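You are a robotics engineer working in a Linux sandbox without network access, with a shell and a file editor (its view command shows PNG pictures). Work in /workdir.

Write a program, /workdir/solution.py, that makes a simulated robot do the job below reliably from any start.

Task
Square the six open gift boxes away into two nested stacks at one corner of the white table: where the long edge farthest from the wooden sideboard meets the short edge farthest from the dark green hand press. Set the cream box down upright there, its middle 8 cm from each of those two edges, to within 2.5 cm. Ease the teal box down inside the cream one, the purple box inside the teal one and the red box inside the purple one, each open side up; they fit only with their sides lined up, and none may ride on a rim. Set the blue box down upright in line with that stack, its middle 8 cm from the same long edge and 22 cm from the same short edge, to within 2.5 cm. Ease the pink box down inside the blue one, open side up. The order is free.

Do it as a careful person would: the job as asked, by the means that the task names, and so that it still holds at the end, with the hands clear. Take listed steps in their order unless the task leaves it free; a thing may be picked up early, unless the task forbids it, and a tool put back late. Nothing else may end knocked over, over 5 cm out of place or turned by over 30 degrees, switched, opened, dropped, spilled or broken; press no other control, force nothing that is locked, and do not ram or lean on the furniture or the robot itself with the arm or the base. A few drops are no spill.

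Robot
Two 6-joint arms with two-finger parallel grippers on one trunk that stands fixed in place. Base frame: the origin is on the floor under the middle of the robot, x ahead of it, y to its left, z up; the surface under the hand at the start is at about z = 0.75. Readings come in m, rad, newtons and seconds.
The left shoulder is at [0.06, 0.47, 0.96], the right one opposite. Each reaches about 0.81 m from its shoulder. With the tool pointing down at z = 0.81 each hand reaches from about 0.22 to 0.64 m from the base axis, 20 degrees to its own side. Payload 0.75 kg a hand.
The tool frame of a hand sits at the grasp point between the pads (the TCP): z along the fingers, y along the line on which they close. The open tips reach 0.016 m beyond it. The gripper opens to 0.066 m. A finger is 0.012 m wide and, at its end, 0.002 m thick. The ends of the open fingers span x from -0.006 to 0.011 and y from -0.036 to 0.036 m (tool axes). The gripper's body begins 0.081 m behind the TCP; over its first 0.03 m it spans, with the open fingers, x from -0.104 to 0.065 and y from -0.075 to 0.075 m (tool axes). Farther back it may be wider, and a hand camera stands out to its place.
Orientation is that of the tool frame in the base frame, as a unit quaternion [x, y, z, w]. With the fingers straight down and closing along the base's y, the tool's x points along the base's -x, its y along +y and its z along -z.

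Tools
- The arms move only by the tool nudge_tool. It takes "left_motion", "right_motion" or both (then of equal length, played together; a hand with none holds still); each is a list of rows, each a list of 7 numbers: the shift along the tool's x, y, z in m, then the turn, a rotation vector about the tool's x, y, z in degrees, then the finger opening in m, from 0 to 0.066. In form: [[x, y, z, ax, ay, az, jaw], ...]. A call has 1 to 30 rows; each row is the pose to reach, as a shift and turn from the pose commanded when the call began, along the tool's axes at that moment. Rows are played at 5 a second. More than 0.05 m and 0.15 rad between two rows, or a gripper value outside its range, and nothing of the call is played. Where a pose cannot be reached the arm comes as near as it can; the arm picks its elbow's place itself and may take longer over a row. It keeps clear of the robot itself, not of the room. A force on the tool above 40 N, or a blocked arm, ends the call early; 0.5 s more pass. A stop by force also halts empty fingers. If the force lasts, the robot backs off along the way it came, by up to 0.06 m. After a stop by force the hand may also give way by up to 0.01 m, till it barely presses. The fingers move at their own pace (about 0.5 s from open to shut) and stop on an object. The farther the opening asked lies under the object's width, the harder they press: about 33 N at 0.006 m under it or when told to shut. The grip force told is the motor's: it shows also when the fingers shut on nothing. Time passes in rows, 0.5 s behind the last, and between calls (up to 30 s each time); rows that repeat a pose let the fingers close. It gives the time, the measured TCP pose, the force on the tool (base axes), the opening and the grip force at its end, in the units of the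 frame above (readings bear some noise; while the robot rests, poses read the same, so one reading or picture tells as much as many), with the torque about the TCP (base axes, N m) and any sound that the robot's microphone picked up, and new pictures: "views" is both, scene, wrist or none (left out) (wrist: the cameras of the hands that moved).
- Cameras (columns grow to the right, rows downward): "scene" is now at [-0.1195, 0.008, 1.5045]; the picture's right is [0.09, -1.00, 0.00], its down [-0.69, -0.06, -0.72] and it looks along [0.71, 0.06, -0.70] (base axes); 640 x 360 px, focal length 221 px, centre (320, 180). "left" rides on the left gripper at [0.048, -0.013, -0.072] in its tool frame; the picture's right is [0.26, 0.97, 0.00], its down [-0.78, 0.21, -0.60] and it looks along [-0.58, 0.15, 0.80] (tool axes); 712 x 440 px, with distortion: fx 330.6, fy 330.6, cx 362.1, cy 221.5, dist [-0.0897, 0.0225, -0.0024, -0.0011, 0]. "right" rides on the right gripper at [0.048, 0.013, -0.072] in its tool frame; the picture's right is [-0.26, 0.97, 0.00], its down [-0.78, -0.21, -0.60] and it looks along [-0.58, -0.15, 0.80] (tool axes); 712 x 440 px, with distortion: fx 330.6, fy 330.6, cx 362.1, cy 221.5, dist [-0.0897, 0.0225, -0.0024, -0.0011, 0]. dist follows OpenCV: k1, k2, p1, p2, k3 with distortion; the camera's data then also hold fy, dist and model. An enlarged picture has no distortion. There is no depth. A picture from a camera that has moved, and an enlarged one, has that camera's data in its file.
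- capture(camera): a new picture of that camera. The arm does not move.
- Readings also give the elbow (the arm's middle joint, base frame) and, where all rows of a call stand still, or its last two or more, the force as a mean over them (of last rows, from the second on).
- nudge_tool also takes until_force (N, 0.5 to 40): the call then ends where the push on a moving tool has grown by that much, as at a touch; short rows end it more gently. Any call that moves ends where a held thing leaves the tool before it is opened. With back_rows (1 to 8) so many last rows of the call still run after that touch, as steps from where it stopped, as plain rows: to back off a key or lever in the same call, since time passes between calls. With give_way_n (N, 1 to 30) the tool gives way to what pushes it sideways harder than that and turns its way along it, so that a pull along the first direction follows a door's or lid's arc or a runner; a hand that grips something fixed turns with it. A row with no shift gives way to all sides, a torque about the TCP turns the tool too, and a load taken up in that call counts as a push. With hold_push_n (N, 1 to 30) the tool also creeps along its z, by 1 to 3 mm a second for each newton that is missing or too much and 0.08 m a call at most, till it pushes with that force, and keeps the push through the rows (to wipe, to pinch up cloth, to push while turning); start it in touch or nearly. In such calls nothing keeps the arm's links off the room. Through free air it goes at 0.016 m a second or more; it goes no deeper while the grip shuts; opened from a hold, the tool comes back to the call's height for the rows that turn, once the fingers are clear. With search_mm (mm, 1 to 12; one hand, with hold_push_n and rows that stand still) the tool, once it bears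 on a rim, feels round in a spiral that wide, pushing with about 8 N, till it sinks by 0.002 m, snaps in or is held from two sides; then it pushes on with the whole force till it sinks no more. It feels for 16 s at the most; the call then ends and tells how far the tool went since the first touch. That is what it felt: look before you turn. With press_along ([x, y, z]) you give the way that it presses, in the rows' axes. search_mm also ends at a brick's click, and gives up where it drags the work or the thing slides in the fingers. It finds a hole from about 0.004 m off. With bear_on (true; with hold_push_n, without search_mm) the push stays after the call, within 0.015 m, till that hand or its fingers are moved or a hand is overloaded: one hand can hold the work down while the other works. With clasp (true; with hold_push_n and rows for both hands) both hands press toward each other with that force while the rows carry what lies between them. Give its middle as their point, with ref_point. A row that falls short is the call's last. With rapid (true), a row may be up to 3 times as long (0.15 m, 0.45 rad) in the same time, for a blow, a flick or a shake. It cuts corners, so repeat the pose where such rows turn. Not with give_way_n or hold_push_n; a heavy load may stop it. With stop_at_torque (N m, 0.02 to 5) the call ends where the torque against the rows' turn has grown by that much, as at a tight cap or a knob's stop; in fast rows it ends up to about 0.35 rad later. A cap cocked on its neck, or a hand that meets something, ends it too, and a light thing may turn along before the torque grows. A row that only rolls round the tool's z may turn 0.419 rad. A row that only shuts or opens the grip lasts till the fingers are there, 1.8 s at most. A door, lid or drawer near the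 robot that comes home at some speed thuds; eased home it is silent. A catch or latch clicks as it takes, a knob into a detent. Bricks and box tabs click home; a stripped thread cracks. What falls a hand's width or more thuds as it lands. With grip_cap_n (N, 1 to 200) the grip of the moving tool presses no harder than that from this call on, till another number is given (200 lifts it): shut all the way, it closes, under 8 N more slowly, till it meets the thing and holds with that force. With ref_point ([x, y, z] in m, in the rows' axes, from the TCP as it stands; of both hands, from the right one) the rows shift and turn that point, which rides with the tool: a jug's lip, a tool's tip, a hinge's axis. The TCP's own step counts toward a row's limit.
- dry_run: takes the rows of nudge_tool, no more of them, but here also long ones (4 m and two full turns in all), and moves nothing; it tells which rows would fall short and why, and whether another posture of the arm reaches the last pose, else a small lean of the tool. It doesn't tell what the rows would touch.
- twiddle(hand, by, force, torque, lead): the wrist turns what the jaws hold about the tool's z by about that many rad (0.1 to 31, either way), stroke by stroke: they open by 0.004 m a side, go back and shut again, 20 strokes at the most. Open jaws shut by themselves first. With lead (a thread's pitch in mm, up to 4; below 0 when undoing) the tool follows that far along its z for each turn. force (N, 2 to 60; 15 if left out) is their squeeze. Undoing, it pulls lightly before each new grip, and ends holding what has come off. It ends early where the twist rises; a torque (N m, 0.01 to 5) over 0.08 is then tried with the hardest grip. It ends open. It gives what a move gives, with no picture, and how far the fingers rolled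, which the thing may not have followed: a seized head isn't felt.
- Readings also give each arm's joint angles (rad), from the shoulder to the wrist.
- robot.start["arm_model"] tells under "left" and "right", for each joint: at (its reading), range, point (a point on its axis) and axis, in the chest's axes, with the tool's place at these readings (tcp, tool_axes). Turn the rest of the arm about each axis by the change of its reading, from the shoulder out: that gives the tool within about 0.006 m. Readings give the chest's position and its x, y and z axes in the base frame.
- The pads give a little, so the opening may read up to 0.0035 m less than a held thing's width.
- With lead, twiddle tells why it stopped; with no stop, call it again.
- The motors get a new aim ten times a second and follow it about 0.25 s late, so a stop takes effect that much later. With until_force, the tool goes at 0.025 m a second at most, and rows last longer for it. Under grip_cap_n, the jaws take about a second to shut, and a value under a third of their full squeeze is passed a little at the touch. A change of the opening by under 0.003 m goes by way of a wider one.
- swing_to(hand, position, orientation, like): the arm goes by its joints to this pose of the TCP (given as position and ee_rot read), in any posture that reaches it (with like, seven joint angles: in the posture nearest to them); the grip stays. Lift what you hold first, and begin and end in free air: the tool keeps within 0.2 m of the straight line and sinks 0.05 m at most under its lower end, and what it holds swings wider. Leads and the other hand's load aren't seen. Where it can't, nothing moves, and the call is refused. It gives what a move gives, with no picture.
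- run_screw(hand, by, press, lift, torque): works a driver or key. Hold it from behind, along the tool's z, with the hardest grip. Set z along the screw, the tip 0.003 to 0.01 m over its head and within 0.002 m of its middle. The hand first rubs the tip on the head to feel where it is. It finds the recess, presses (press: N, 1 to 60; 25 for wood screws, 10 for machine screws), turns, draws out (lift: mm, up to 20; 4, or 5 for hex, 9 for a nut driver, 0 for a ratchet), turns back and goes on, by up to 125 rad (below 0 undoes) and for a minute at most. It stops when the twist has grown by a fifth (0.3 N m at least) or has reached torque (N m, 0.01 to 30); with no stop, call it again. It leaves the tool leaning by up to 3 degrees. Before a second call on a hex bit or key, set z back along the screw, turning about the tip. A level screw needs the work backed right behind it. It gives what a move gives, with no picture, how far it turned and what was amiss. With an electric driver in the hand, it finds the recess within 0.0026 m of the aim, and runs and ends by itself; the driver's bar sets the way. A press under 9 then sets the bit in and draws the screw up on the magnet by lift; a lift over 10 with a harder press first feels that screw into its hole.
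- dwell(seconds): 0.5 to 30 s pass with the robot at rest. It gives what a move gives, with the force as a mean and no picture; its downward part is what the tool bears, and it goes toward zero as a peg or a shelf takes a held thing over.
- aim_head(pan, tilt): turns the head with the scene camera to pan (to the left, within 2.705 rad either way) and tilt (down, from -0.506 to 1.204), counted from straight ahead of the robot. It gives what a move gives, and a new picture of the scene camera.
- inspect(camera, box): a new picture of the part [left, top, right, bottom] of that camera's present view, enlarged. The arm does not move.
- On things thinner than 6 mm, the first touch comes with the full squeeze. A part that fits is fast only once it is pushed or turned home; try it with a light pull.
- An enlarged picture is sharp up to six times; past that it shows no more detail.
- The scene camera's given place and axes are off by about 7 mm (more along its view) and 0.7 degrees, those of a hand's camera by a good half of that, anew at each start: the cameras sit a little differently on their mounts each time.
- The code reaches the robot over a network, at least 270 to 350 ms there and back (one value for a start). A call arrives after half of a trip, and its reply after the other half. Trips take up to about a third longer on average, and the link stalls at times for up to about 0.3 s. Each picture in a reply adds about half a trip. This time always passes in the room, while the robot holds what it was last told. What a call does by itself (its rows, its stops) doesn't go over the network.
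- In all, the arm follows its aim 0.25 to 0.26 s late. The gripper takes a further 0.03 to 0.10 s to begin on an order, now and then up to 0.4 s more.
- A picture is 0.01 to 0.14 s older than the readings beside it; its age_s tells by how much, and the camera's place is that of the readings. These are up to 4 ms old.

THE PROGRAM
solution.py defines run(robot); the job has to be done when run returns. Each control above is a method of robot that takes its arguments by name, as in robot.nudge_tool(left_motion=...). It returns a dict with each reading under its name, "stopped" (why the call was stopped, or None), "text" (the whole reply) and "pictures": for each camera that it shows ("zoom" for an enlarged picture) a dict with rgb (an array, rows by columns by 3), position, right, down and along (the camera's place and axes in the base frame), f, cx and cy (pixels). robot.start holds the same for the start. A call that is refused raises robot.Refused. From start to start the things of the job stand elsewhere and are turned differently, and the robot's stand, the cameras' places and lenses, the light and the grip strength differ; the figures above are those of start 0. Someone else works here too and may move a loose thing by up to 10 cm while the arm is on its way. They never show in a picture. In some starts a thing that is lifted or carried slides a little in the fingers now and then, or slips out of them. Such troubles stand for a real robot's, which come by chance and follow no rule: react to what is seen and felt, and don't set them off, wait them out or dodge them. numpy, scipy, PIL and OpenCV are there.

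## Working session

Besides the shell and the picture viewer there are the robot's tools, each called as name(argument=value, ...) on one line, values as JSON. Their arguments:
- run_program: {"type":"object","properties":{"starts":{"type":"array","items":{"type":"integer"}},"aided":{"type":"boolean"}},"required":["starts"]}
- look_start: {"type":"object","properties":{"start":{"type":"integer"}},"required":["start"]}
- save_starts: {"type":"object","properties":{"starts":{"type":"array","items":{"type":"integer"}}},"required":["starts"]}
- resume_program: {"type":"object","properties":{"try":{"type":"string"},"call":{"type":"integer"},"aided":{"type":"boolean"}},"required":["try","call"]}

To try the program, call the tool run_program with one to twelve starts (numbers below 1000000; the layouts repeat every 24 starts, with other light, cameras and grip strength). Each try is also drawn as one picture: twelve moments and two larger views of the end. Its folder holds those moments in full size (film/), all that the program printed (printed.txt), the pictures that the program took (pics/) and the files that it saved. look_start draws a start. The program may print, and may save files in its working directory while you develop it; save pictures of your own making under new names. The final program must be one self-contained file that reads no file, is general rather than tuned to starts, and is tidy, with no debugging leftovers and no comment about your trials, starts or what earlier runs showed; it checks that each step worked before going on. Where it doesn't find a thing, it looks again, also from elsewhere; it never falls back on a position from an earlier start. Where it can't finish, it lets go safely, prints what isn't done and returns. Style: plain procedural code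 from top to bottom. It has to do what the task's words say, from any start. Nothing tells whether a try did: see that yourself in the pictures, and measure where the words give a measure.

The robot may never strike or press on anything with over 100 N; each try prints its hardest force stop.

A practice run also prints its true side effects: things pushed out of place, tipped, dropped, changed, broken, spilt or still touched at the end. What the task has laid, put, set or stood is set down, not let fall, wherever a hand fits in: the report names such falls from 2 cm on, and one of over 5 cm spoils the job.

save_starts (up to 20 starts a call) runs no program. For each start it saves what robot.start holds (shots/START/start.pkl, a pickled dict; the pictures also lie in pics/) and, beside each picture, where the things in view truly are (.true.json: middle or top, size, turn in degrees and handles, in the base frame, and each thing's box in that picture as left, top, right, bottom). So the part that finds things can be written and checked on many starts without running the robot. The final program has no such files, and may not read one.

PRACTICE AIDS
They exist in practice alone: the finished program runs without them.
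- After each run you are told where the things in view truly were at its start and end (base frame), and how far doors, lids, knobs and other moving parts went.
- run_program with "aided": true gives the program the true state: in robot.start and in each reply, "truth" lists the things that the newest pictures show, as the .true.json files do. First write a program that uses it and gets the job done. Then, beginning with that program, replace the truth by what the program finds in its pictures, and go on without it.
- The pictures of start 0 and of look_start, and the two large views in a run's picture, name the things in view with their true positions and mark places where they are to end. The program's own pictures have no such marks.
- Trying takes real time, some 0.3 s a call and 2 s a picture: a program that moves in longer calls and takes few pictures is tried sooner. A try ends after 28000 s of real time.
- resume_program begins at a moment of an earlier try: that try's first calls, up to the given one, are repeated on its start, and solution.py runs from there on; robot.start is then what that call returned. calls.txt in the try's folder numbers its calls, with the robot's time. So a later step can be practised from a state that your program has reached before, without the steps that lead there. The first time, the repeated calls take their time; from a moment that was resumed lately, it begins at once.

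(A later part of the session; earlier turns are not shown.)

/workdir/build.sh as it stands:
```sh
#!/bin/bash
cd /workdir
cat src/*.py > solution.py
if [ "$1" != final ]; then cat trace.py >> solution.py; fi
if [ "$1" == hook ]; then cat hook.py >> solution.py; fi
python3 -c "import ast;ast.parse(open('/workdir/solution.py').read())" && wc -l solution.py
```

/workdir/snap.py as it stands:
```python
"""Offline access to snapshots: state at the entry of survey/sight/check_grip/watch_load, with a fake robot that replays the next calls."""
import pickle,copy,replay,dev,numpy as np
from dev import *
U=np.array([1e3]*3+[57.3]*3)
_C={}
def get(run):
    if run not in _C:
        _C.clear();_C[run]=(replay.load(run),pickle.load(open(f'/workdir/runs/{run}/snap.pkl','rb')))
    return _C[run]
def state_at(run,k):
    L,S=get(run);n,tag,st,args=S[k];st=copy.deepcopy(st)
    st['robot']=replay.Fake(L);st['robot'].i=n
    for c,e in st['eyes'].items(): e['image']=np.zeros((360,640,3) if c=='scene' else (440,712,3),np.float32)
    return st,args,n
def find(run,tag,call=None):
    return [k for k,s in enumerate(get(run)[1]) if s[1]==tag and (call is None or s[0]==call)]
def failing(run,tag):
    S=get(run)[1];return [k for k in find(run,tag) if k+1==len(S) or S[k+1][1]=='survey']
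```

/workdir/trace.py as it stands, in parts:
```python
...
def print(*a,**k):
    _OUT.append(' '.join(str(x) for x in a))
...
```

run_program(starts=[116,117,118,119,120,121,122,123,124,125], aided=true)

```text
start 116: the program ran to its end; ended at 465 s after 220 calls; force stops 0; side effects: none; picture: runs/023_start116/film.png
truly, at the start (base frame, m): large gift box middle [0.317, -0.004, 0.771], turned -24.0 degrees; table front strip top [0.36, -0.75, 0.75], turned -90.0 degrees; wide gift box middle [0.468, 0.157, 0.773], turned -94.0 degrees; spare box top [0.317, -0.004, 0.754], turned -24.0 degrees; tall gift box middle [0.484, 0.035, 0.778], turned -81.0 degrees; stock box top [0.468, 0.157, 0.754], turned -94.0 degrees; small gift box middle [0.307, -0.155, 0.768], turned -178.0 degrees; medium gift box middle [0.642, 0.163, 0.773], turned -31.0 degrees; small gift box middle [0.461, -0.107, 0.768], turned -105.0 degrees; stock box top [0.642, 0.163, 0.754], turned -31.0 degrees; uv lamp start key middle [0.68, -0.03, 0.829], slid to -0.0 (shut 0.0, open 0.002); resin pendant middle [0.563, -0.126, 0.752], turned -110.0 degrees; resin pendant middle [0.563, -0.196, 0.752], turned -60.0 degrees; resin pendant middle [0.573, -0.161, 0.752], turned -85.0 degrees
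truly, at the end (base frame, m): large gift box middle [0.306, 0.149, 0.771], turned 0.0 degrees; table front strip top [0.36, -0.75, 0.75], turned -90.0 degrees; wide gift box middle [0.308, 0.147, 0.777], turned -90.0 degrees; spare box top [0.306, 0.149, 0.754], turned 0.0 degrees; tall gift box middle [0.308, 0.148, 0.786], turned -90.0 degrees; stock box top [0.308, 0.147, 0.758], turned -90.0 degrees; small gift box middle [0.309, 0.147, 0.78], turned 179.0 degrees; stock box top [0.308, 0.148, 0.762], turned -90.0 degrees; medium gift box middle [0.308, 0.008, 0.773], turned 0.0 degrees; small gift box middle [0.308, 0.008, 0.772], turned -91.0 degrees; stock box top [0.308, 0.008, 0.754], turned 0.0 degrees; stray pony bead middle [0.535, -0.35, 0.752], turned -90.0 degrees; metal bangle middle [0.575, -0.29, 0.753], turned -90.0 degrees; resin pendant middle [0.563, -0.196, 0.752], turned -60.0 degrees; ring dish middle [0.585, -0.425, 0.762], turned -90.0 degrees; resin pendant middle [0.573, -0.161, 0.752], turned -85.0 degrees
truly, parts that move: uv lamp start key slides from 0 (shut) to 2 (open) mm: -0 at the start, -0 to -0 on the way, -0 at the end; uv lamp tray slides from 0 (shut) to 95 (open) mm: 0 at the start, 0 to 0 on the way, 0 at the end
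[] setbacks 0 calls 221 pics 152 cpu 78

start 117: the program ran to its end; ended at 452 s after 214 calls; force stops 0; side effects: none; picture: runs/023_start117/film.png
truly, at the start (base frame, m): large gift box middle [0.302, 0.099, 0.771], turned 149.0 degrees; table front strip top [0.36, -0.7, 0.75], turned -90.0 degrees; wide gift box middle [0.458, 0.214, 0.773], turned -93.0 degrees; spare box top [0.302, 0.099, 0.754], turned 149.0 degrees; tall gift box middle [0.456, 0.071, 0.778], turned -161.0 degrees; stock box top [0.458, 0.214, 0.754], turned -93.0 degrees; small gift box middle [0.328, -0.139, 0.768], turned 94.0 degrees; stock box top [0.456, 0.071, 0.754], turned -161.0 degrees; medium gift box middle [0.671, 0.247, 0.773], turned 179.0 degrees; small gift box middle [0.435, -0.067, 0.768], turned -20.0 degrees; stock box top [0.671, 0.247, 0.754], turned 179.0 degrees; resin pendant middle [0.563, -0.076, 0.752], turned -110.0 degrees; resin pendant middle [0.573, -0.111, 0.752], turned -85.0 degrees; resin pendant middle [0.563, -0.146, 0.752], turned -60.0 degrees; uv lamp start key middle [0.68, 0.02, 0.829], slid to -0.0 (shut 0.0, open 0.002); metal bangle middle [0.575, -0.24, 0.753], turned -90.0 degrees
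truly, at the end (base frame, m): large gift box middle [0.312, 0.198, 0.771], turned -180.0 degrees; table front strip top [0.36, -0.7, 0.75], turned -90.0 degrees; wide gift box middle [0.311, 0.196, 0.777], turned -89.0 degrees; spare box top [0.312, 0.198, 0.754], turned -180.0 degrees; tall gift box middle [0.309, 0.198, 0.786], turned -179.0 degrees; stock box top [0.311, 0.196, 0.758], turned -89.0 degrees; small gift box middle [0.308, 0.199, 0.78], turned 91.0 degrees; stock box top [0.309, 0.198, 0.762], turned -179.0 degrees; medium gift box middle [0.309, 0.053, 0.773], turned 180.0 degrees; small gift box middle [0.309, 0.053, 0.772], turned -1.0 degrees; stock box top [0.309, 0.053, 0.754], turned 180.0 degrees; stray pony bead middle [0.535, -0.3, 0.752], turned -90.0 degrees; metal bangle middle [0.575, -0.24, 0.753], turned -90.0 degrees; finger ring middle [0.583, -0.36, 0.76], turned -90.0 degrees; ring dish middle [0.585, -0.375, 0.762], turned -90.0 degrees; resin pendant middle [0.563, -0.146, 0.752], turned -60.0 degrees
truly, parts that move: uv lamp start key slides from 0 (shut) to 2 (open) mm: -0 at the start, -0 to -0 on the way, -0 at the end; uv lamp tray slides from 0 (shut) to 95 (open) mm: 0 at the start, 0 to 0 on the way, 0 at the end
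[] setbacks 0 calls 215 pics 149 cpu 74

start 118: the program ran to its end; ended at 518 s after 252 calls; force stops 0; side effects: none; picture: runs/023_start118/film.png
truly, at the start (base frame, m): large gift box middle [0.364, 0.1, 0.771], turned 82.0 degrees; table front strip top [0.41, -0.65, 0.75], turned -90.0 degrees; wide gift box middle [0.505, 0.237, 0.773], turned -1.0 degrees; spare box top [0.364, 0.1, 0.754], turned 82.0 degrees; tall gift box middle [0.525, 0.106, 0.778], turned -83.0 degrees; stock box top [0.505, 0.237, 0.754], turned -1.0 degrees; small gift box middle [0.342, -0.051, 0.768], turned 155.0 degrees; medium gift box middle [0.742, 0.249, 0.773], turned -95.0 degrees; small gift box middle [0.523, -0.011, 0.768], turned -167.0 degrees
truly, at the end (base frame, m): large gift box middle [0.358, 0.251, 0.771], turned 90.0 degrees; table front strip top [0.41, -0.65, 0.75], turned -90.0 degrees; wide gift box middle [0.36, 0.25, 0.777], turned 0.0 degrees; spare box top [0.358, 0.251, 0.754], turned 90.0 degrees; tall gift box middle [0.361, 0.248, 0.786], turned -90.0 degrees; stock box top [0.36, 0.25, 0.758], turned 0.0 degrees; small gift box middle [0.361, 0.247, 0.78], turned -180.0 degrees; stock box top [0.361, 0.248, 0.762], turned -90.0 degrees; medium gift box middle [0.36, 0.107, 0.773], turned -90.0 degrees; small gift box middle [0.36, 0.106, 0.772], turned 180.0 degrees; stock box top [0.36, 0.107, 0.754], turned -90.0 degrees; stray pony bead middle [0.585, -0.25, 0.752], turned -90.0 degrees; white triangle scoop middle [0.6, -0.477, 0.77], turned 116.0 degrees; finger ring middle [0.633, -0.31, 0.76], turned -90.0 degrees; finger ring middle [0.634, -0.341, 0.76], turned -50.0 degrees; ring dish middle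 [0.635, -0.325, 0.762], turned -90.0 degrees
truly, parts that move: uv lamp start key slides from 0 (shut) to 2 (open) mm: -0 at the start, -0 to -0 on the way, -0 at the end; uv lamp tray slides from 0 (shut) to 95 (open) mm: 0 at the start, 0 to 0 on the way, 0 at the end
[] setbacks 0 calls 253 pics 175 cpu 89

start 119: the program ran to its end; ended at 496 s after 236 calls; force stops 0; side effects: none; picture: runs/023_start119/film.png
truly, at the start (base frame, m): large gift box middle [0.297, 0.076, 0.771], turned 133.0 degrees; wide gift box middle [0.463, 0.237, 0.773], turned 161.0 degrees; spare box top [0.297, 0.076, 0.754], turned 133.0 degrees; tall gift box middle [0.449, 0.092, 0.778], turned -84.0 degrees; stock box top [0.463, 0.237, 0.754], turned 161.0 degrees; small gift box middle [0.415, -0.124, 0.768], turned 70.0 degrees; stock box top [0.449, 0.092, 0.754], turned -84.0 degrees; medium gift box middle [0.643, 0.257, 0.773], turned -84.0 degrees; small gift box middle [0.45, -0.02, 0.768], turned -90.0 degrees; stock box top [0.643, 0.257, 0.754], turned -84.0 degrees; uv lamp start key middle [0.68, 0.07, 0.829], slid to -0.0 (shut 0.0, open 0.002); resin pendant middle [0.563, -0.026, 0.752], turned -110.0 degrees; resin pendant middle [0.563, -0.095, 0.752], turned -60.0 degrees; uv lamp tray middle [0.688, 0.11, 0.768], slid to 0.0 (shut 0.0, open 0.095); uv resin lamp middle [0.71, 0.11, 0.79], turned -90.0 degrees; resin pendant middle [0.573, -0.061, 0.752], turned -85.0 degrees
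truly, at the end (base frame, m): large gift box middle [0.309, 0.249, 0.771], turned 90.0 degrees; table front strip top [0.36, -0.65, 0.75], turned -90.0 degrees; wide gift box middle [0.308, 0.249, 0.777], turned -179.0 degrees; spare box top [0.309, 0.249, 0.754], turned 90.0 degrees; tall gift box middle [0.31, 0.248, 0.786], turned -89.0 degrees; stock box top [0.308, 0.249, 0.758], turned -179.0 degrees; small gift box middle [0.31, 0.247, 0.78], turned 90.0 degrees; stock box top [0.31, 0.248, 0.762], turned -89.0 degrees; medium gift box middle [0.312, 0.107, 0.773], turned -90.0 degrees; small gift box middle [0.311, 0.107, 0.772], turned -90.0 degrees; stock box top [0.312, 0.107, 0.754], turned -90.0 degrees; stray pony bead middle [0.535, -0.25, 0.752], turned -90.0 degrees; finger ring middle [0.583, -0.31, 0.76], turned -90.0 degrees; finger ring middle [0.584, -0.341, 0.76], turned -50.0 degrees; ring dish middle [0.585, -0.325, 0.762], turned -90.0 degrees; white triangle scoop middle [0.55, -0.477, 0.77], turned 116.0 degrees
truly, parts that move: uv lamp start key slides from 0 (shut) to 2 (open) mm: -0 at the start, -0 to -0 on the way, -0 at the end; uv lamp tray slides from 0 (shut) to 95 (open) mm: 0 at the start, 0 to 0 on the way, 0 at the end
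[] setbacks 0 calls 237 pics 166 cpu 81

start 120: the program ran to its end; ended at 497 s after 224 calls; force stops 0; side effects: none; picture: runs/023_start120/film.png
truly, at the start (base frame, m): large gift box middle [0.428, 0.02, 0.771], turned 0.0 degrees; table front strip top [0.46, -0.75, 0.75], turned -90.0 degrees; wide gift box middle [0.55, 0.15, 0.773], turned -90.0 degrees; spare box top [0.428, 0.02, 0.754], turned 0.0 degrees; tall gift box middle [0.577, 0.027, 0.778], turned -68.0 degrees; stock box top [0.55, 0.15, 0.754], turned -90.0 degrees; small gift box middle [0.405, -0.147, 0.768], turned 137.0 degrees; stock box top [0.577, 0.027, 0.754], turned -68.0 degrees; medium gift box middle [0.686, 0.177, 0.773], turned 98.0 degrees; small gift box middle [0.538, -0.112, 0.768], turned -9.0 degrees; resin pendant middle [0.663, -0.126, 0.752], turned -110.0 degrees; resin pendant middle [0.663, -0.196, 0.752], turned -60.0 degrees; resin pendant middle [0.673, -0.161, 0.752], turned -85.0 degrees
truly, at the end (base frame, m): large gift box middle [0.405, 0.153, 0.771], turned 1.0 degrees; table front strip top [0.46, -0.75, 0.75], turned -90.0 degrees; wide gift box middle [0.407, 0.152, 0.777], turned -89.0 degrees; spare box top [0.405, 0.153, 0.754], turned 1.0 degrees; tall gift box middle [0.409, 0.154, 0.786], turned -89.0 degrees; stock box top [0.407, 0.152, 0.758], turned -89.0 degrees; small gift box middle [0.41, 0.154, 0.78], turned 91.0 degrees; stock box top [0.409, 0.154, 0.762], turned -89.0 degrees; medium gift box middle [0.411, 0.011, 0.773], turned 90.0 degrees; small gift box middle [0.411, 0.013, 0.772], turned 0.0 degrees; stock box top [0.411, 0.011, 0.754], turned 90.0 degrees; stray pony bead middle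 [0.635, -0.35, 0.752], turned -90.0 degrees
truly, parts that move: uv lamp start key slides from 0 (shut) to 2 (open) mm: -0 at the start, -0 to -0 on the way, -0 at the end; uv lamp tray slides from 0 (shut) to 95 (open) mm: 0 at the start, 0 to 0 on the way, 0 at the end
[] setbacks 0 calls 225 pics 155 cpu 83

start 121: the program ran to its end; ended at 451 s after 219 calls; force stops 0; side effects: none; picture: runs/023_start121/film.png
truly, at the start (base frame, m): large gift box middle [0.36, -0.03, 0.771], turned -90.0 degrees; table front strip top [0.41, -0.75, 0.75], turned -90.0 degrees; wide gift box middle [0.495, 0.172, 0.773], turned 152.0 degrees; spare box top [0.36, -0.03, 0.754], turned -90.0 degrees; tall gift box middle [0.533, -0.001, 0.778], turned -167.0 degrees; stock box top [0.495, 0.172, 0.754], turned 152.0 degrees; small gift box middle [0.324, -0.242, 0.768], turned 39.0 degrees; medium gift box middle [0.634, 0.174, 0.773], turned 174.0 degrees; small gift box middle [0.52, -0.137, 0.768], turned 120.0 degrees; stock box top [0.634, 0.174, 0.754], turned 174.0 degrees; resin pendant middle [0.613, -0.126, 0.752], turned -110.0 degrees; resin pendant middle [0.613, -0.196, 0.752], turned -60.0 degrees; resin pendant middle [0.623, -0.161, 0.752], turned -85.0 degrees; metal bangle middle [0.625, -0.29, 0.753], turned -90.0 degrees; uv lamp start key middle [0.73, -0.03, 0.829], slid to -0.0 (shut 0.0, open 0.002)
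truly, at the end (base frame, m): large gift box middle [0.356, 0.15, 0.771], turned -91.0 degrees; table front strip top [0.41, -0.75, 0.75], turned -90.0 degrees; wide gift box middle [0.358, 0.15, 0.777], turned 179.0 degrees; spare box top [0.356, 0.15, 0.754], turned -91.0 degrees; tall gift box middle [0.36, 0.149, 0.786], turned 179.0 degrees; stock box top [0.358, 0.15, 0.758], turned 179.0 degrees; small gift box middle [0.36, 0.148, 0.78], turned -1.0 degrees; stock box top [0.36, 0.149, 0.762], turned 179.0 degrees; medium gift box middle [0.36, 0.011, 0.773], turned 180.0 degrees; small gift box middle [0.36, 0.013, 0.772], turned 179.0 degrees; stock box top [0.36, 0.011, 0.754], turned 180.0 degrees; stray pony bead middle [0.585, -0.35, 0.752], turned -90.0 degrees; metal bangle middle [0.625, -0.29, 0.753], turned -90.0 degrees; resin pendant middle [0.613, -0.196, 0.752], turned -60.0 degrees; resin pendant middle [0.623, -0.161, 0.752], turned -85.0 degrees; ring dish middle [0.635, -0.425, 0.762], turned -90.0 degrees
truly, parts that move: uv lamp start key slides from 0 (shut) to 2 (open) mm: -0 at the start, -0 to -0 on the way, -0 at the end; uv lamp tray slides from 0 (shut) to 95 (open) mm: 0 at the start, 0 to 0 on the way, 0 at the end
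[] setbacks 0 calls 220 pics 151 cpu 74

start 122: the program ran to its end; ended at 521 s after 254 calls; force stops 0; side effects: none; picture: runs/023_start122/film.png
truly, at the start (base frame, m): large gift box middle [0.381, 0.084, 0.771], turned 99.0 degrees; table front strip top [0.46, -0.65, 0.75], turned -90.0 degrees; wide gift box middle [0.54, 0.254, 0.773], turned 0.0 degrees; spare box top [0.381, 0.084, 0.754], turned 99.0 degrees; tall gift box middle [0.555, 0.09, 0.778], turned -102.0 degrees; stock box top [0.54, 0.254, 0.754], turned 0.0 degrees; small gift box middle [0.382, -0.131, 0.768], turned 124.0 degrees; stock box top [0.555, 0.09, 0.754], turned -102.0 degrees; medium gift box middle [0.663, 0.261, 0.773], turned 80.0 degrees; small gift box middle [0.568, -0.113, 0.768], turned -66.0 degrees; stock box top [0.663, 0.261, 0.754], turned 80.0 degrees; resin pendant middle [0.663, -0.026, 0.752], turned -110.0 degrees; resin pendant middle [0.663, -0.095, 0.752], turned -60.0 degrees; resin pendant middle [0.673, -0.061, 0.752], turned -85.0 degrees
truly, at the end (base frame, m): large gift box middle [0.404, 0.252, 0.771], turned 91.0 degrees; table front strip top [0.46, -0.65, 0.75], turned -90.0 degrees; wide gift box middle [0.406, 0.252, 0.777], turned 1.0 degrees; tall gift box middle [0.407, 0.254, 0.786], turned -89.0 degrees; stock box top [0.406, 0.252, 0.758], turned 1.0 degrees; small gift box middle [0.407, 0.255, 0.78], turned 91.0 degrees; stock box top [0.407, 0.254, 0.762], turned -89.0 degrees; medium gift box middle [0.409, 0.11, 0.773], turned 90.0 degrees; small gift box middle [0.409, 0.11, 0.772], turned -90.0 degrees; stock box top [0.409, 0.11, 0.754], turned 90.0 degrees; stray pony bead middle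 [0.635, -0.25, 0.752], turned -90.0 degrees
truly, parts that move: uv lamp start key slides from 0 (shut) to 2 (open) mm: -0 at the start, -0 to -0 on the way, -0 at the end; uv lamp tray slides from 0 (shut) to 95 (open) mm: 0 at the start, 0 to 0 on the way, 0 at the end
['Setback: the cream box is not where it was'] setbacks 1 calls 255 pics 175 cpu 88

start 123: the program ran to its end; ended at 483 s after 221 calls; force stops 0; side effects: none; picture: runs/023_start123/film.png
truly, at the start (base frame, m): large gift box middle [0.371, -0.006, 0.771], turned -120.0 degrees; table front strip top [0.41, -0.75, 0.75], turned -90.0 degrees; wide gift box middle [0.5, 0.15, 0.773], turned -90.0 degrees; spare box top [0.371, -0.006, 0.754], turned -120.0 degrees; tall gift box middle [0.51, 0.01, 0.778], turned -90.0 degrees; stock box top [0.5, 0.15, 0.754], turned -90.0 degrees; small gift box middle [0.388, -0.17, 0.768], turned 76.0 degrees; stock box top [0.51, 0.01, 0.754], turned -90.0 degrees; medium gift box middle [0.627, 0.072, 0.773], turned -159.0 degrees; small gift box middle [0.511, -0.128, 0.768], turned -161.0 degrees; stock box top [0.627, 0.072, 0.754], turned -159.0 degrees; resin pendant middle [0.613, -0.126, 0.752], turned -110.0 degrees; resin pendant middle [0.623, -0.161, 0.752], turned -85.0 degrees; resin pendant middle [0.613, -0.196, 0.752], turned -60.0 degrees; uv lamp start key middle [0.73, -0.03, 0.829], slid to -0.0 (shut 0.0, open 0.002); metal bangle middle [0.625, -0.29, 0.753], turned -90.0 degrees
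truly, at the end (base frame, m): large gift box middle [0.36, 0.146, 0.771], turned -90.0 degrees; table front strip top [0.41, -0.75, 0.75], turned -90.0 degrees; wide gift box middle [0.361, 0.147, 0.777], turned -91.0 degrees; spare box top [0.36, 0.146, 0.754], turned -90.0 degrees; tall gift box middle [0.362, 0.147, 0.786], turned -90.0 degrees; stock box top [0.361, 0.147, 0.758], turned -91.0 degrees; small gift box middle [0.362, 0.147, 0.78], turned 90.0 degrees; stock box top [0.362, 0.147, 0.762], turned -90.0 degrees; medium gift box middle [0.362, 0.009, 0.773], turned 180.0 degrees; small gift box middle [0.363, 0.01, 0.772], turned -90.0 degrees; stock box top [0.362, 0.009, 0.754], turned 180.0 degrees; stray pony bead middle [0.585, -0.35, 0.752], turned -90.0 degrees; metal bangle middle [0.625, -0.29, 0.753], turned -90.0 degrees; resin pendant middle [0.613, -0.196, 0.752], turned -60.0 degrees; resin pendant middle [0.623, -0.161, 0.752], turned -85.0 degrees; ring dish middle [0.635, -0.425, 0.762], turned -90.0 degrees
truly, parts that move: uv lamp start key slides from 0 (shut) to 2 (open) mm: -0 at the start, -0 to -0 on the way, -0 at the end; uv lamp tray slides from 0 (shut) to 95 (open) mm: 0 at the start, 0 to 0 on the way, 0 at the end
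['Setback: the red box is not where it was'] setbacks 1 calls 222 pics 154 cpu 85

start 124: the program ran to its end; ended at 467 s after 217 calls; force stops 0; side effects: none; picture: runs/023_start124/film.png
truly, at the start (base frame, m): large gift box middle [0.341, 0.043, 0.771], turned 86.0 degrees; table front strip top [0.41, -0.7, 0.75], turned -90.0 degrees; wide gift box middle [0.491, 0.237, 0.773], turned 167.0 degrees; spare box top [0.341, 0.043, 0.754], turned 86.0 degrees; tall gift box middle [0.494, 0.093, 0.778], turned 142.0 degrees; stock box top [0.491, 0.237, 0.754], turned 167.0 degrees; small gift box middle [0.382, -0.187, 0.768], turned -177.0 degrees; stock box top [0.494, 0.093, 0.754], turned 142.0 degrees; medium gift box middle [0.695, 0.215, 0.773], turned 98.0 degrees; small gift box middle [0.513, -0.109, 0.768], turned -83.0 degrees; stock box top [0.695, 0.215, 0.754], turned 98.0 degrees; uv lamp start key middle [0.73, 0.02, 0.829], slid to -0.0 (shut 0.0, open 0.002)
truly, at the end (base frame, m): large gift box middle [0.36, 0.196, 0.771], turned 90.0 degrees; table front strip top [0.41, -0.7, 0.75], turned -90.0 degrees; wide gift box middle [0.362, 0.196, 0.777], turned -180.0 degrees; spare box top [0.36, 0.196, 0.754], turned 90.0 degrees; tall gift box middle [0.36, 0.195, 0.786], turned -180.0 degrees; stock box top [0.362, 0.196, 0.758], turned -180.0 degrees; small gift box middle [0.36, 0.194, 0.78], turned 180.0 degrees; stock box top [0.36, 0.195, 0.762], turned -180.0 degrees; medium gift box middle [0.359, 0.053, 0.773], turned 90.0 degrees; small gift box middle [0.359, 0.053, 0.772], turned -90.0 degrees; stock box top [0.359, 0.053, 0.754], turned 90.0 degrees; stray pony bead middle [0.585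, -0.3, 0.752], turned -90.0 degrees; metal bangle middle [0.625, -0.24, 0.753], turned -90.0 degrees; ring dish middle [0.635, -0.375, 0.762], turned -90.0 degrees; resin pendant middle [0.613, -0.145, 0.752], turned -60.0 degrees; white triangle scoop middle [0.6, -0.527, 0.77], turned 116.0 degrees
truly, parts that move: uv lamp start key slides from 0 (shut) to 2 (open) mm: -0 at the start, -0 to -0 on the way, -0 at the end; uv lamp tray slides from 0 (shut) to 95 (open) mm: 0 at the start, 0 to 0 on the way, 0 at the end
[] setbacks 0 calls 218 pics 148 cpu 78

start 125: the program ran to its end; ended at 568 s after 246 calls; force stops 0; side effects: none; picture: runs/023_start125/film.png
truly, at the start (base frame, m): large gift box middle [0.325, 0.012, 0.771], turned -90.0 degrees; table front strip top [0.41, -0.7, 0.75], turned -90.0 degrees; wide gift box middle [0.521, 0.197, 0.773], turned -143.0 degrees; spare box top [0.325, 0.012, 0.754], turned -90.0 degrees; tall gift box middle [0.516, 0.055, 0.778], turned 174.0 degrees; stock box top [0.521, 0.197, 0.754], turned -143.0 degrees; small gift box middle [0.338, -0.141, 0.768], turned -91.0 degrees; stock box top [0.516, 0.055, 0.754], turned 174.0 degrees; medium gift box middle [0.71, 0.222, 0.773], turned 158.0 degrees; small gift box middle [0.466, -0.104, 0.768], turned 115.0 degrees; stock box top [0.71, 0.222, 0.754], turned 158.0 degrees; resin pendant middle [0.613, -0.076, 0.752], turned -110.0 degrees; resin pendant middle [0.613, -0.145, 0.752], turned -60.0 degrees; resin pendant middle [0.623, -0.111, 0.752], turned -85.0 degrees; metal bangle middle [0.625, -0.24, 0.753], turned -90.0 degrees; uv lamp start key middle [0.73, 0.02, 0.829], slid to -0.0 (shut 0.0, open 0.002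)
truly, at the end (base frame, m): large gift box middle [0.359, 0.202, 0.771], turned -90.0 degrees; table front strip top [0.41, -0.7, 0.75], turned -90.0 degrees; wide gift box middle [0.36, 0.203, 0.777], turned -90.0 degrees; spare box top [0.359, 0.202, 0.754], turned -90.0 degrees; tall gift box middle [0.36, 0.201, 0.786], turned 180.0 degrees; stock box top [0.36, 0.203, 0.758], turned -90.0 degrees; small gift box middle [0.361, 0.202, 0.78], turned -90.0 degrees; stock box top [0.36, 0.201, 0.762], turned 180.0 degrees; medium gift box middle [0.358, 0.058, 0.773], turned -180.0 degrees; small gift box middle [0.358, 0.059, 0.772], turned 90.0 degrees; stock box top [0.358, 0.058, 0.754], turned -180.0 degrees; stray pony bead middle [0.585, -0.3, 0.752], turned -90.0 degrees; metal bangle middle [0.625, -0.24, 0.753], turned -90.0 degrees; finger ring middle [0.633, -0.36, 0.76], turned -90.0 degrees; ring dish middle [0.635, -0.375, 0.762], turned -90.0 degrees; finger ring middle [0.634, -0.391, 0.76], turned -50.0 degrees
truly, parts that move: uv lamp start key slides from 0 (shut) to 2 (open) mm: -0 at the start, -0 to -0 on the way, -0 at the end; uv lamp tray slides from 0 (shut) to 95 (open) mm: 0 at the start, 0 to 0 on the way, 0 at the end
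['Setback: the cream box is not where it was', 'Setback: the left arm was stopped: stopped in row 9 (left hand): the held thing left the tool; the commanded pose is now the measured one'] setbacks 2 calls 247 pics 167 cpu 97
```

```bash
cd /workdir; cat > t29.py <<'E'
import sys,glob,re,numpy as np
S={k:[] for k in('sight','watch','host','survey','rimerr','depth','nwatch','cost')}
for r in sorted(sum((glob.glob('runs/%s_*'%a) for a in sys.argv[1:]),[])):
    n=0;last=None
    for l in open(r+'/trace.txt'):
        t=r[5:]+' '+l.split()[0] if l.strip() else ''
        m=re.search(r'sight (\w+) ([\d.]+):(\d+)',l)
        if m: S['sight'].append((float(m[2]),t,m[1],m[3]))
        m=re.search(r'watch (\w+) ([\d.]+):(\d+)/([\d.]+):(\d+)',l)
        if m:
            n+=1;v=[float(a) for a,c in((m[2],m[3]),(m[4],m[5])) if int(c)>=12];S['watch'].append((round(float(np.mean(v)),2),t,m[1]))
            h=re.search(r'host ([\d.]+):(\d+)/([\d.]+):(\d+)',l)
            if h: S['host'].append((round((float(h[1])+float(h[3]))/2,2),t,m[1]))
            q=re.search(r'rel xy \[(.*?)\] over rim \[(.*?)\].*TRUE \[(.*?)\] z (-?\d+)',l)
            if q and 0<int(q[4])<7:
                e=np.array(q[1].split(),float)-np.array(q[3].split(),float);S['rimerr'].append((-round(float(np.abs(e).max()),1),t,m[1],q[3]))
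        m=re.match(r'\s+(\w+) \[.*\] \S+ tilt \S+ (.*)',l)
        if m:
            v=[(float(a),int(b)) for a,b in re.findall(r'([\d.]+):(\d+)',m[2])];s=[max([a for a,c in [v[0]]+v[3:] if c>=12]+[-1])]+[a for a,c in v[1:3] if c>=12]
            s=[x for x in s if x>=0];S['survey'].append((round(float(np.mean(sorted(s)[-2:])),2),r[5:],m[1]))
        m=re.search(r'grip (\w+).*depth (-?[\d.]+)',l)
        if m: S['depth'].append((float(m[2]),t,m[1]))
        if 'SHIFT' in l:
            if last: S['nwatch'].append((-n,last))
            n=0;last=t+' '+l.split()[2];S['cost'].append((-float(re.search(r'cost (\S+)',l)[1]),last))
    S['nwatch'].append((-n,last))
for k,v in S.items(): print(k,len(v),sorted(v)[:6])
E
python3 t29.py 022 023
```

```text
sight 633 [(0.41, '022_start111 #10', 'cream', '106'), (0.41, '022_start111 #20', 'cream', '104'), (0.58, '023_start116 #192', 'pink', '101'), (0.59, '023_start117 #69', 'purple', '98'), (0.59, '023_start119 #208', 'pink', '78'), (0.6, '023_start116 #129', 'red', '73')]
watch 626 [(0.61, '022_start108 #24', 'cream'), (0.62, '022_start108 #21', 'cream'), (0.65, '022_start108 #18', 'cream'), (0.65, '023_start116 #172', 'blue'), (0.7, '022_start106 #21', 'cream'), (0.7, '022_start106 #24', 'cream')]
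host 425 [(0.69, '022_start108 #53', 'teal'), (0.72, '023_start122 #60', 'teal'), (0.73, '022_start112 #53', 'teal'), (0.73, '022_start113 #83', 'teal'), (0.73, '023_start123 #55', 'teal'), (0.74, '022_start107 #48', 'teal')]
survey 1050 [(0.69, '022_start106', 'blue'), (0.71, '022_start106', 'blue'), (0.71, '022_start109', 'blue'), (0.71, '023_start122', 'red'), (0.72, '022_start115', 'cream'), (0.73, '023_start124', 'red')]
rimerr 105 [(-1.2, '023_start118 #47', 'teal', '-1.  1.'), (-1.1, '022_start107 #80', 'purple', '-1.  1.'), (-1.1, '022_start114 #200', 'pink', ' 0. -2.'), (-1.1, '023_start125 #69', 'teal', '-1.  2.'), (-1.0, '022_start106 #136', 'red', '0. 0.'), (-1.0, '022_start111 #58', 'teal', '0. 1.')]
depth 516 [(2.4, '022_start108 #70', 'purple'), (6.4, '022_start114 #74', 'purple'), (6.5, '022_start114 #76', 'purple'), (6.7, '022_start114 #75', 'purple'), (7.4, '022_start114 #168', 'blue'), (7.5, '023_start123 #170', 'blue')]
nwatch 155 [(-7, '022_start108 #215 pink'), (-6, '022_start107 #178 pink'), (-6, '022_start110 #31 teal'), (-6, '022_start111 #112 red'), (-6, '022_start111 #75 purple'), (-6, '022_start113 #208 pink')]
cost 155 [(-17.8, '023_start118 #159 blue'), (-16.0, '023_start120 #101 red'), (-14.1, '023_start125 #181 blue'), (-13.2, '022_start109 #127 red'), (-11.6, '022_start109 #94 red'), (-10.0, '022_start109 #154 red')]
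```

```bash
cd /workdir; head -40 runs/022_start111/trace.txt | cut -c1-200; cat t22.py | head -30; python3 t22.py 022_start111:10 022_start111:11 022_start111:20 022_start111:21
```

```text
#8 survey t=17 corner [278. 282.] {} errL [-1.9 -4.3  1.2 -1.5 -0.4 -1.5] errR [-2.5  5.1 -4.7 -0.8 -0.4 -1.7]
      red [319.  -88.4 750. ] 36.3 tilt 0.0 0.96:142/0.93:137/1.00:122
      pink [472.9 -49.  750. ] -21.0 tilt 0.0 0.94:142/0.80:112/0.96:142
      blue [624.5 141.9 750. ] 1.3 tilt 0.0 0.83:135/0.72:46/0.73:107
      purple [494.4  65.6 750. ] 4.6 tilt 0.0 0.79:142/0.83:141/0.87:127
      teal [485.  226.4 750. ] -8.5 tilt 0.0 0.92:142/0.83:115/0.88:129
      cream [332.   87.6 750. ] 0.5 tilt 0.0 0.89:174/0.84:158/0.66:158
#8 SHIFT cream -> [358. 202.] left cost 0.0 lean 0 q [ 1.1  0.6  1.7 -0.   0.9 -0.5] [ 0.8  0.4  2.  -0.   0.7 -0.7] mount [-5.1  0.5  8.5]
#9   sight cream 0.94:126 err [-2.2  1.9 -0.7 -0.4  1.2 -1. ] miss [ 0.8  6.1 92.9  0.9  1.7  0.4]
#10   sight cream 0.41:106 err [-2.5  2.8  0.1 -0.3  1.  -0.5] miss [-2.8  2.1 49.5  0.4 -0.3 -0.2]
Setback: the cream box is not where it was
#17 survey t=51 corner [278. 282.] {} errL [-1.9 -4.3  1.  -1.5 -0.5 -1.5] errR [-0.5  4.4 -2.6 -0.7 -0.8 -1.8]
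      red [319.1 -88.5 750. ] 36.4 tilt 0.0 0.96:142/0.88:142/1.00:121
      pink [473. -49. 750.] -21.0 tilt 0.0 0.92:142/0.79:112/0.94:142
      blue [624.2 141.9 750. ] 1.7 tilt 0.0 0.81:135/0.75:48/0.73:106
      purple [494.3  65.7 750. ] 4.6 tilt 0.0 0.86:142/0.80:141/0.84:127
      teal [485.  226.5 750. ] -8.6 tilt 0.0 0.91:142/0.77:116/0.82:129
      cream [337.8 145.2 750. ] 5.4 tilt 0.0 0.83:174/0.94:158/0.64:174
#17 SHIFT cream -> [358. 202.] left cost 0.0 lean 0 q [0.9 0.6 1.5 0.  1.  1. ] [ 0.8  0.6  1.7 -0.   0.9  0.8] mount [-5.1  0.5  8.5]
#19   sight cream 0.87:117 err [-0.6  2.9 -0.6 -0.2  1.4 -1. ] miss [ 0.3  6.8 91.9  1.5  1.8  0.3]
#20   sight cream 0.41:104 err [-0.6  2.4  0.  -0.1  1.3 -0.8] miss [ 0.3 -0.4 50.   0.3  0.1  0.2]
#21   sight cream 0.97:87 err [-0.1  2.4 -0.  -0.   1.1 -0.8] miss [-0.3 -0.1 24.6  0.2 -0.2  0.1]
#22   sight cream 0.80:71 err [ 0.7  3.5 -0.2  0.2  1.3 -0.6] miss [-0.4  0.5  0.2  0.1  0.1 -0.1]
#23   grip cream 0.74:34 w 2.2 change [-0.1  0.2 -0.7  0.1  0.4 -0. ] depth 14.5 wall -1.5
#24   grip cream 0.73:33 w 2.2 change [ 0.4 -0.3  0.8  0.4  0.4 -0. ] depth 13.7 wall -1.3
#25   grip cream 0.59:32 w 2.2 change [ 0.   0.1 -0.1  0.1  0.  -0. ] depth 13.8 wall -1.5
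#27   watch cream 0.89:128/0.60:159 at [355.9 199.6] z [74.1 73.1 73.8 74.9] yaw 0.3 TRUE [0.358, 0.199, 0.846] [0.824, 0.868] tilt 1 err [-0.4  2.9 -0.2 -0.5  1.3 -0.4]
#30   watch cream 0.96:114/0.84:144 at [356.8 203.3] z [5.8 5.9 7.2 7.2] yaw 0.6 TRUE [0.359, 0.203, 0.778] [0.756, 0.8] tilt 1 err [-0.4  2.8 -0.5 -0.4  1.6 -0.3]
#33   watch cream 0.96:114/0.89:146 at [358.1 201.9] z [-0.2 -0.6 -1.  -0.7] yaw 0.4 TRUE [0.36, 0.201, 0.771] [0.75, 0.792] tilt 0 err [-0.9  2.8 -0.4 -0.3  1.5 -0.2]
#42 survey t=110 corner [278. 282.] {} errL [-2.2 -4.7  0.3 -1.6 -0.6 -1.4] errR [ 0.2  4.5 -2.9 -0.6 -0.7 -1.8]
      red [319.2 -88.5 750. ] 36.4 tilt 0.0 0.96:142/0.88:142/1.00:118
      pink [472.9 -49.1 750. ] -20.9 tilt 0.0 0.94:142/0.79:112/0.94:142
      blue [624. 142. 750.] 1.7 tilt 0.0 0.84:135/0.70:47/0.74:105
      purple [494.2  65.7 750. ] 4.6 tilt 0.0 0.82:142/0.84:141/0.87:127
      teal [484.4 226.4 750. ] -8.5 tilt 0.0 0.89:125/0.70:112/0.78:129
      cream [357.6 201.4 750. ] 0.5 tilt 0.0 0.82:174/0.99:170/0.68:174
#42 SHIFT teal -> cream left cost 0.0 lean 0 q [ 0.6  0.7  1.3 -0.   1.1  0.5] [0.8 0.5 1.7 0.  0.9 0.8] mount [-5.1  0.5  8.5]
#43   sight teal 1.00:114 err [-1.8  3.1 -0.7 -1.2  1.6 -1.2] miss [-0.1  8.  90.2  0.5  2.   0.3]
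#44   sight teal 0.95:98 err [-2.   3.1 -0.1 -1.   1.5 -1.1] miss [-1.9  1.1 47.8  0.2  0.2  0.3]
#45   sight teal 0.91:87 err [-2.5  3.1 -0.1 -0.8  1.4 -1. ] miss [-0.3 -0.9 20.9  0.5 -0.  -0. ]
import snap,dev,sys
from snap import *
ims=[]
for a in sys.argv[1:]:
    run,n=a.split(':');n=int(n);L=get(run)[0]
    if find(run,'check_grip',n):
        st,(hand,name),n=state_at(run,find(run,'check_grip',n)[0])
        check_grip(st,hand,L[n][2]['pictures'][hand],name)
        v=make_view(L[n][2]['pictures'][hand],true_tool(st,hand)@st[hand]['mount']);ims.append(draw(v,{name:st['boxes'][name]}))
    else:
        st,(hand,name,af),n=state_at(run,find(run,'sight',n)[0])
        v=make_view(L[n][2]['pictures'][hand],true_tool(st,hand)@st[hand]['mount']);place_camera(v,st['boxes'],{name:ON_TABLE/20},af is True);ims.append(draw(v,st['boxes']))
tile(ims,2,'v/a.png')
```

View /workdir/v/a.png

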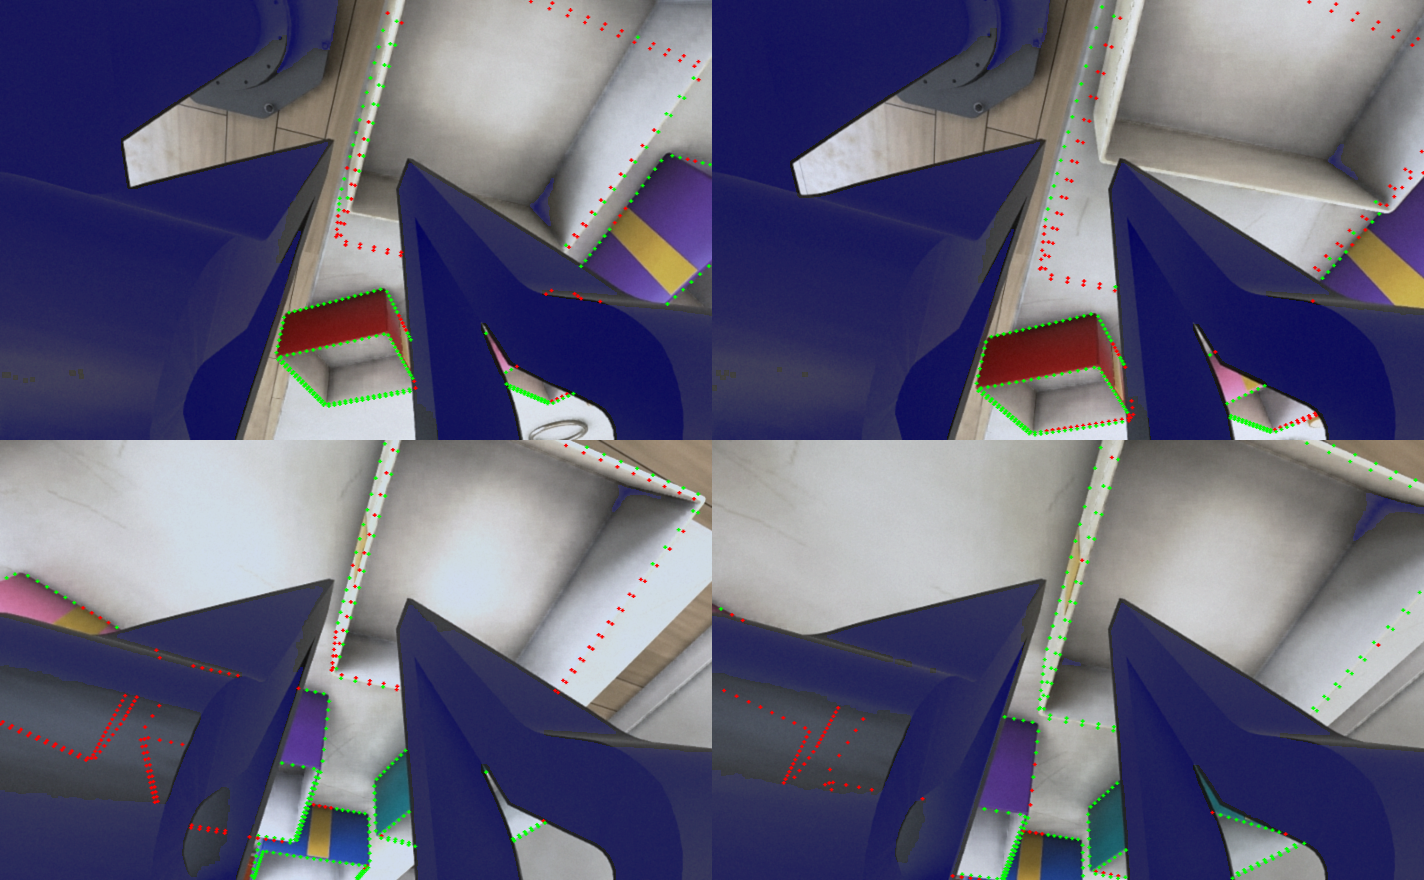

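```bash
cd /workdir; ./build.sh final; cp solution.py final_v2.py; awk 'length>120' solution.py | wc -l; grep -n "open(\|truth\|pickle\|import\|development" solution.py; sed -n 1,40p solution.py; grep -n -A24 "^def calibrate_mount" solution.py; md5sum solution.py
```

```text
1346 solution.py
0
9:import cv2
10:import numpy as np
11:from scipy.spatial.transform import Rotation
"""Square six open gift boxes away into two nested stacks at a corner of the table.

A box is wider than the gripper, so it is carried by a pinch on one wall or, if it has to sink
below its host's rim, by fingers spread inside it. Boxes are found by fitting their known shape
to pictures. The hand's own camera guides each grip; the head camera and the camera of the idle
hand together guide each box into its place. The whole table is looked over again after every move.
Poses are 4 x 4 matrices; a box's pose is that of the middle of its underside.
"""
import cv2
import numpy as np
from scipy.spatial.transform import Rotation

TABLE_Z = 0.75
# Half width, height (m) and hue (degrees) of each box.
BOXES = {
    "cream": (0.0550, 0.042, 58), "teal": (0.0500, 0.047, 187), "purple": (0.0450, 0.057, 260),
    "red": (0.0400, 0.037, 1), "blue": (0.0450, 0.047, 225), "pink": (0.0400, 0.037, 338),
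}
WALL, FLOOR, ROUNDING = 0.0025, 0.0038, 0.001
UP = np.array([0.0, 0.0, 1.0])
SIDES = np.array([[1.0, 0, 0], [0, 1.0, 0], [-1.0, 0, 0], [0, -1.0, 0]])
# What goes inside what, and where the two outer boxes go: from the long edge and from the short edge.
HOSTS = {"teal": "cream", "purple": "teal", "red": "purple", "pink": "blue"}
PLACES = {"cream": (0.08, 0.08), "blue": (0.08, 0.22)}

# The robot: the sense of each arm's joints, its links, and the gripper in the tool frame.
SENSE = {"left": -1.0, "right": 1.0}
OTHER = {"left": "right", "right": "left"}
UPPER_ARM, CRANK, FOREARM, HAND = 0.30585, 0.196, 0.3, 0.1997
WIDE_OPEN = 0.066
TIP_MIDDLE = np.array([0.0025, 0, 0.016])
# The end of a wide open finger as its camera sees it: down the outer edge, across the tip, and up the inner edge.
FINGER_OUTLINE = np.array([[0.0119, 0.0411, 0], [0.0092, 0.0328, 0.016], [-0.0011, 0.0328, 0.016], [-0.004, 0.0328, 0]])


class Setback(Exception):
    """A step did not go as planned; the scene has to be looked at afresh."""


# ---------------------------------------------------------------- geometry
897:def calibrate_mount(state, hand, picture):
898-    """Learn where a hand's camera truly sits from where it sees the black fingers while they are wide open."""
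899-    arm = state[hand]
900-    view = make_view(picture, arm["given mount"])
901-    colours = cv2.GaussianBlur(view["image"], (0, 0), 1.0)
902-    arm["lightness"].append(np.minimum(colours.max(2) + 2.5 * np.maximum(np.ptp(colours, axis=2) - 0.05, 0), 0.6))
903-    # In the mean of all such pictures the fingers stay sharp, while what lies behind them fades.
904-    lightness = np.mean(arm["lightness"], axis=0)
905-    points, off = [], []
906-    for side in (-1, 1):
907-        for a, b in zip(FINGER_OUTLINE[:-1] * (1, side, 1), FINGER_OUTLINE[1:] * (1, side, 1)):
908-            points += list(np.linspace(a, b, 10)[1:-1])
909-            off += [side * unit(project(view, b) - project(view, a))[::-1] * (-1, 1)] * 8
910-    steps, best = np.mgrid[-15:16, -15:16, -15:16].reshape(3, -1).T * (1, 1, 1.7), np.zeros(3)
911-    for stride, reach in ((0.0008, 2.5), (0.0001, 1.0)):
912-        shifts = best + stride * steps
913-        pixels = project(view, np.array(points) - (shifts @ arm["given mount"][:3, :3].T)[:, None])
914-        rise = sample(lightness, pixels + reach * np.array(off)) - sample(lightness, pixels - reach * np.array(off))
915-        score = np.tanh(rise / 0.15).mean(1) - 0.006 * ((shifts / (0.003, 0.003, 0.005)) ** 2).sum(1)
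916-        best = shifts[score.argmax()]
917-    arm["mount"] = arm["given mount"] @ pose(best)
918-
919-
920-def put(state, name, at):
921-    """Note a new pose for a box, and for all that it holds."""
f07f52ad44d7c6f2ab1f3c810c88741d  solution.py
```

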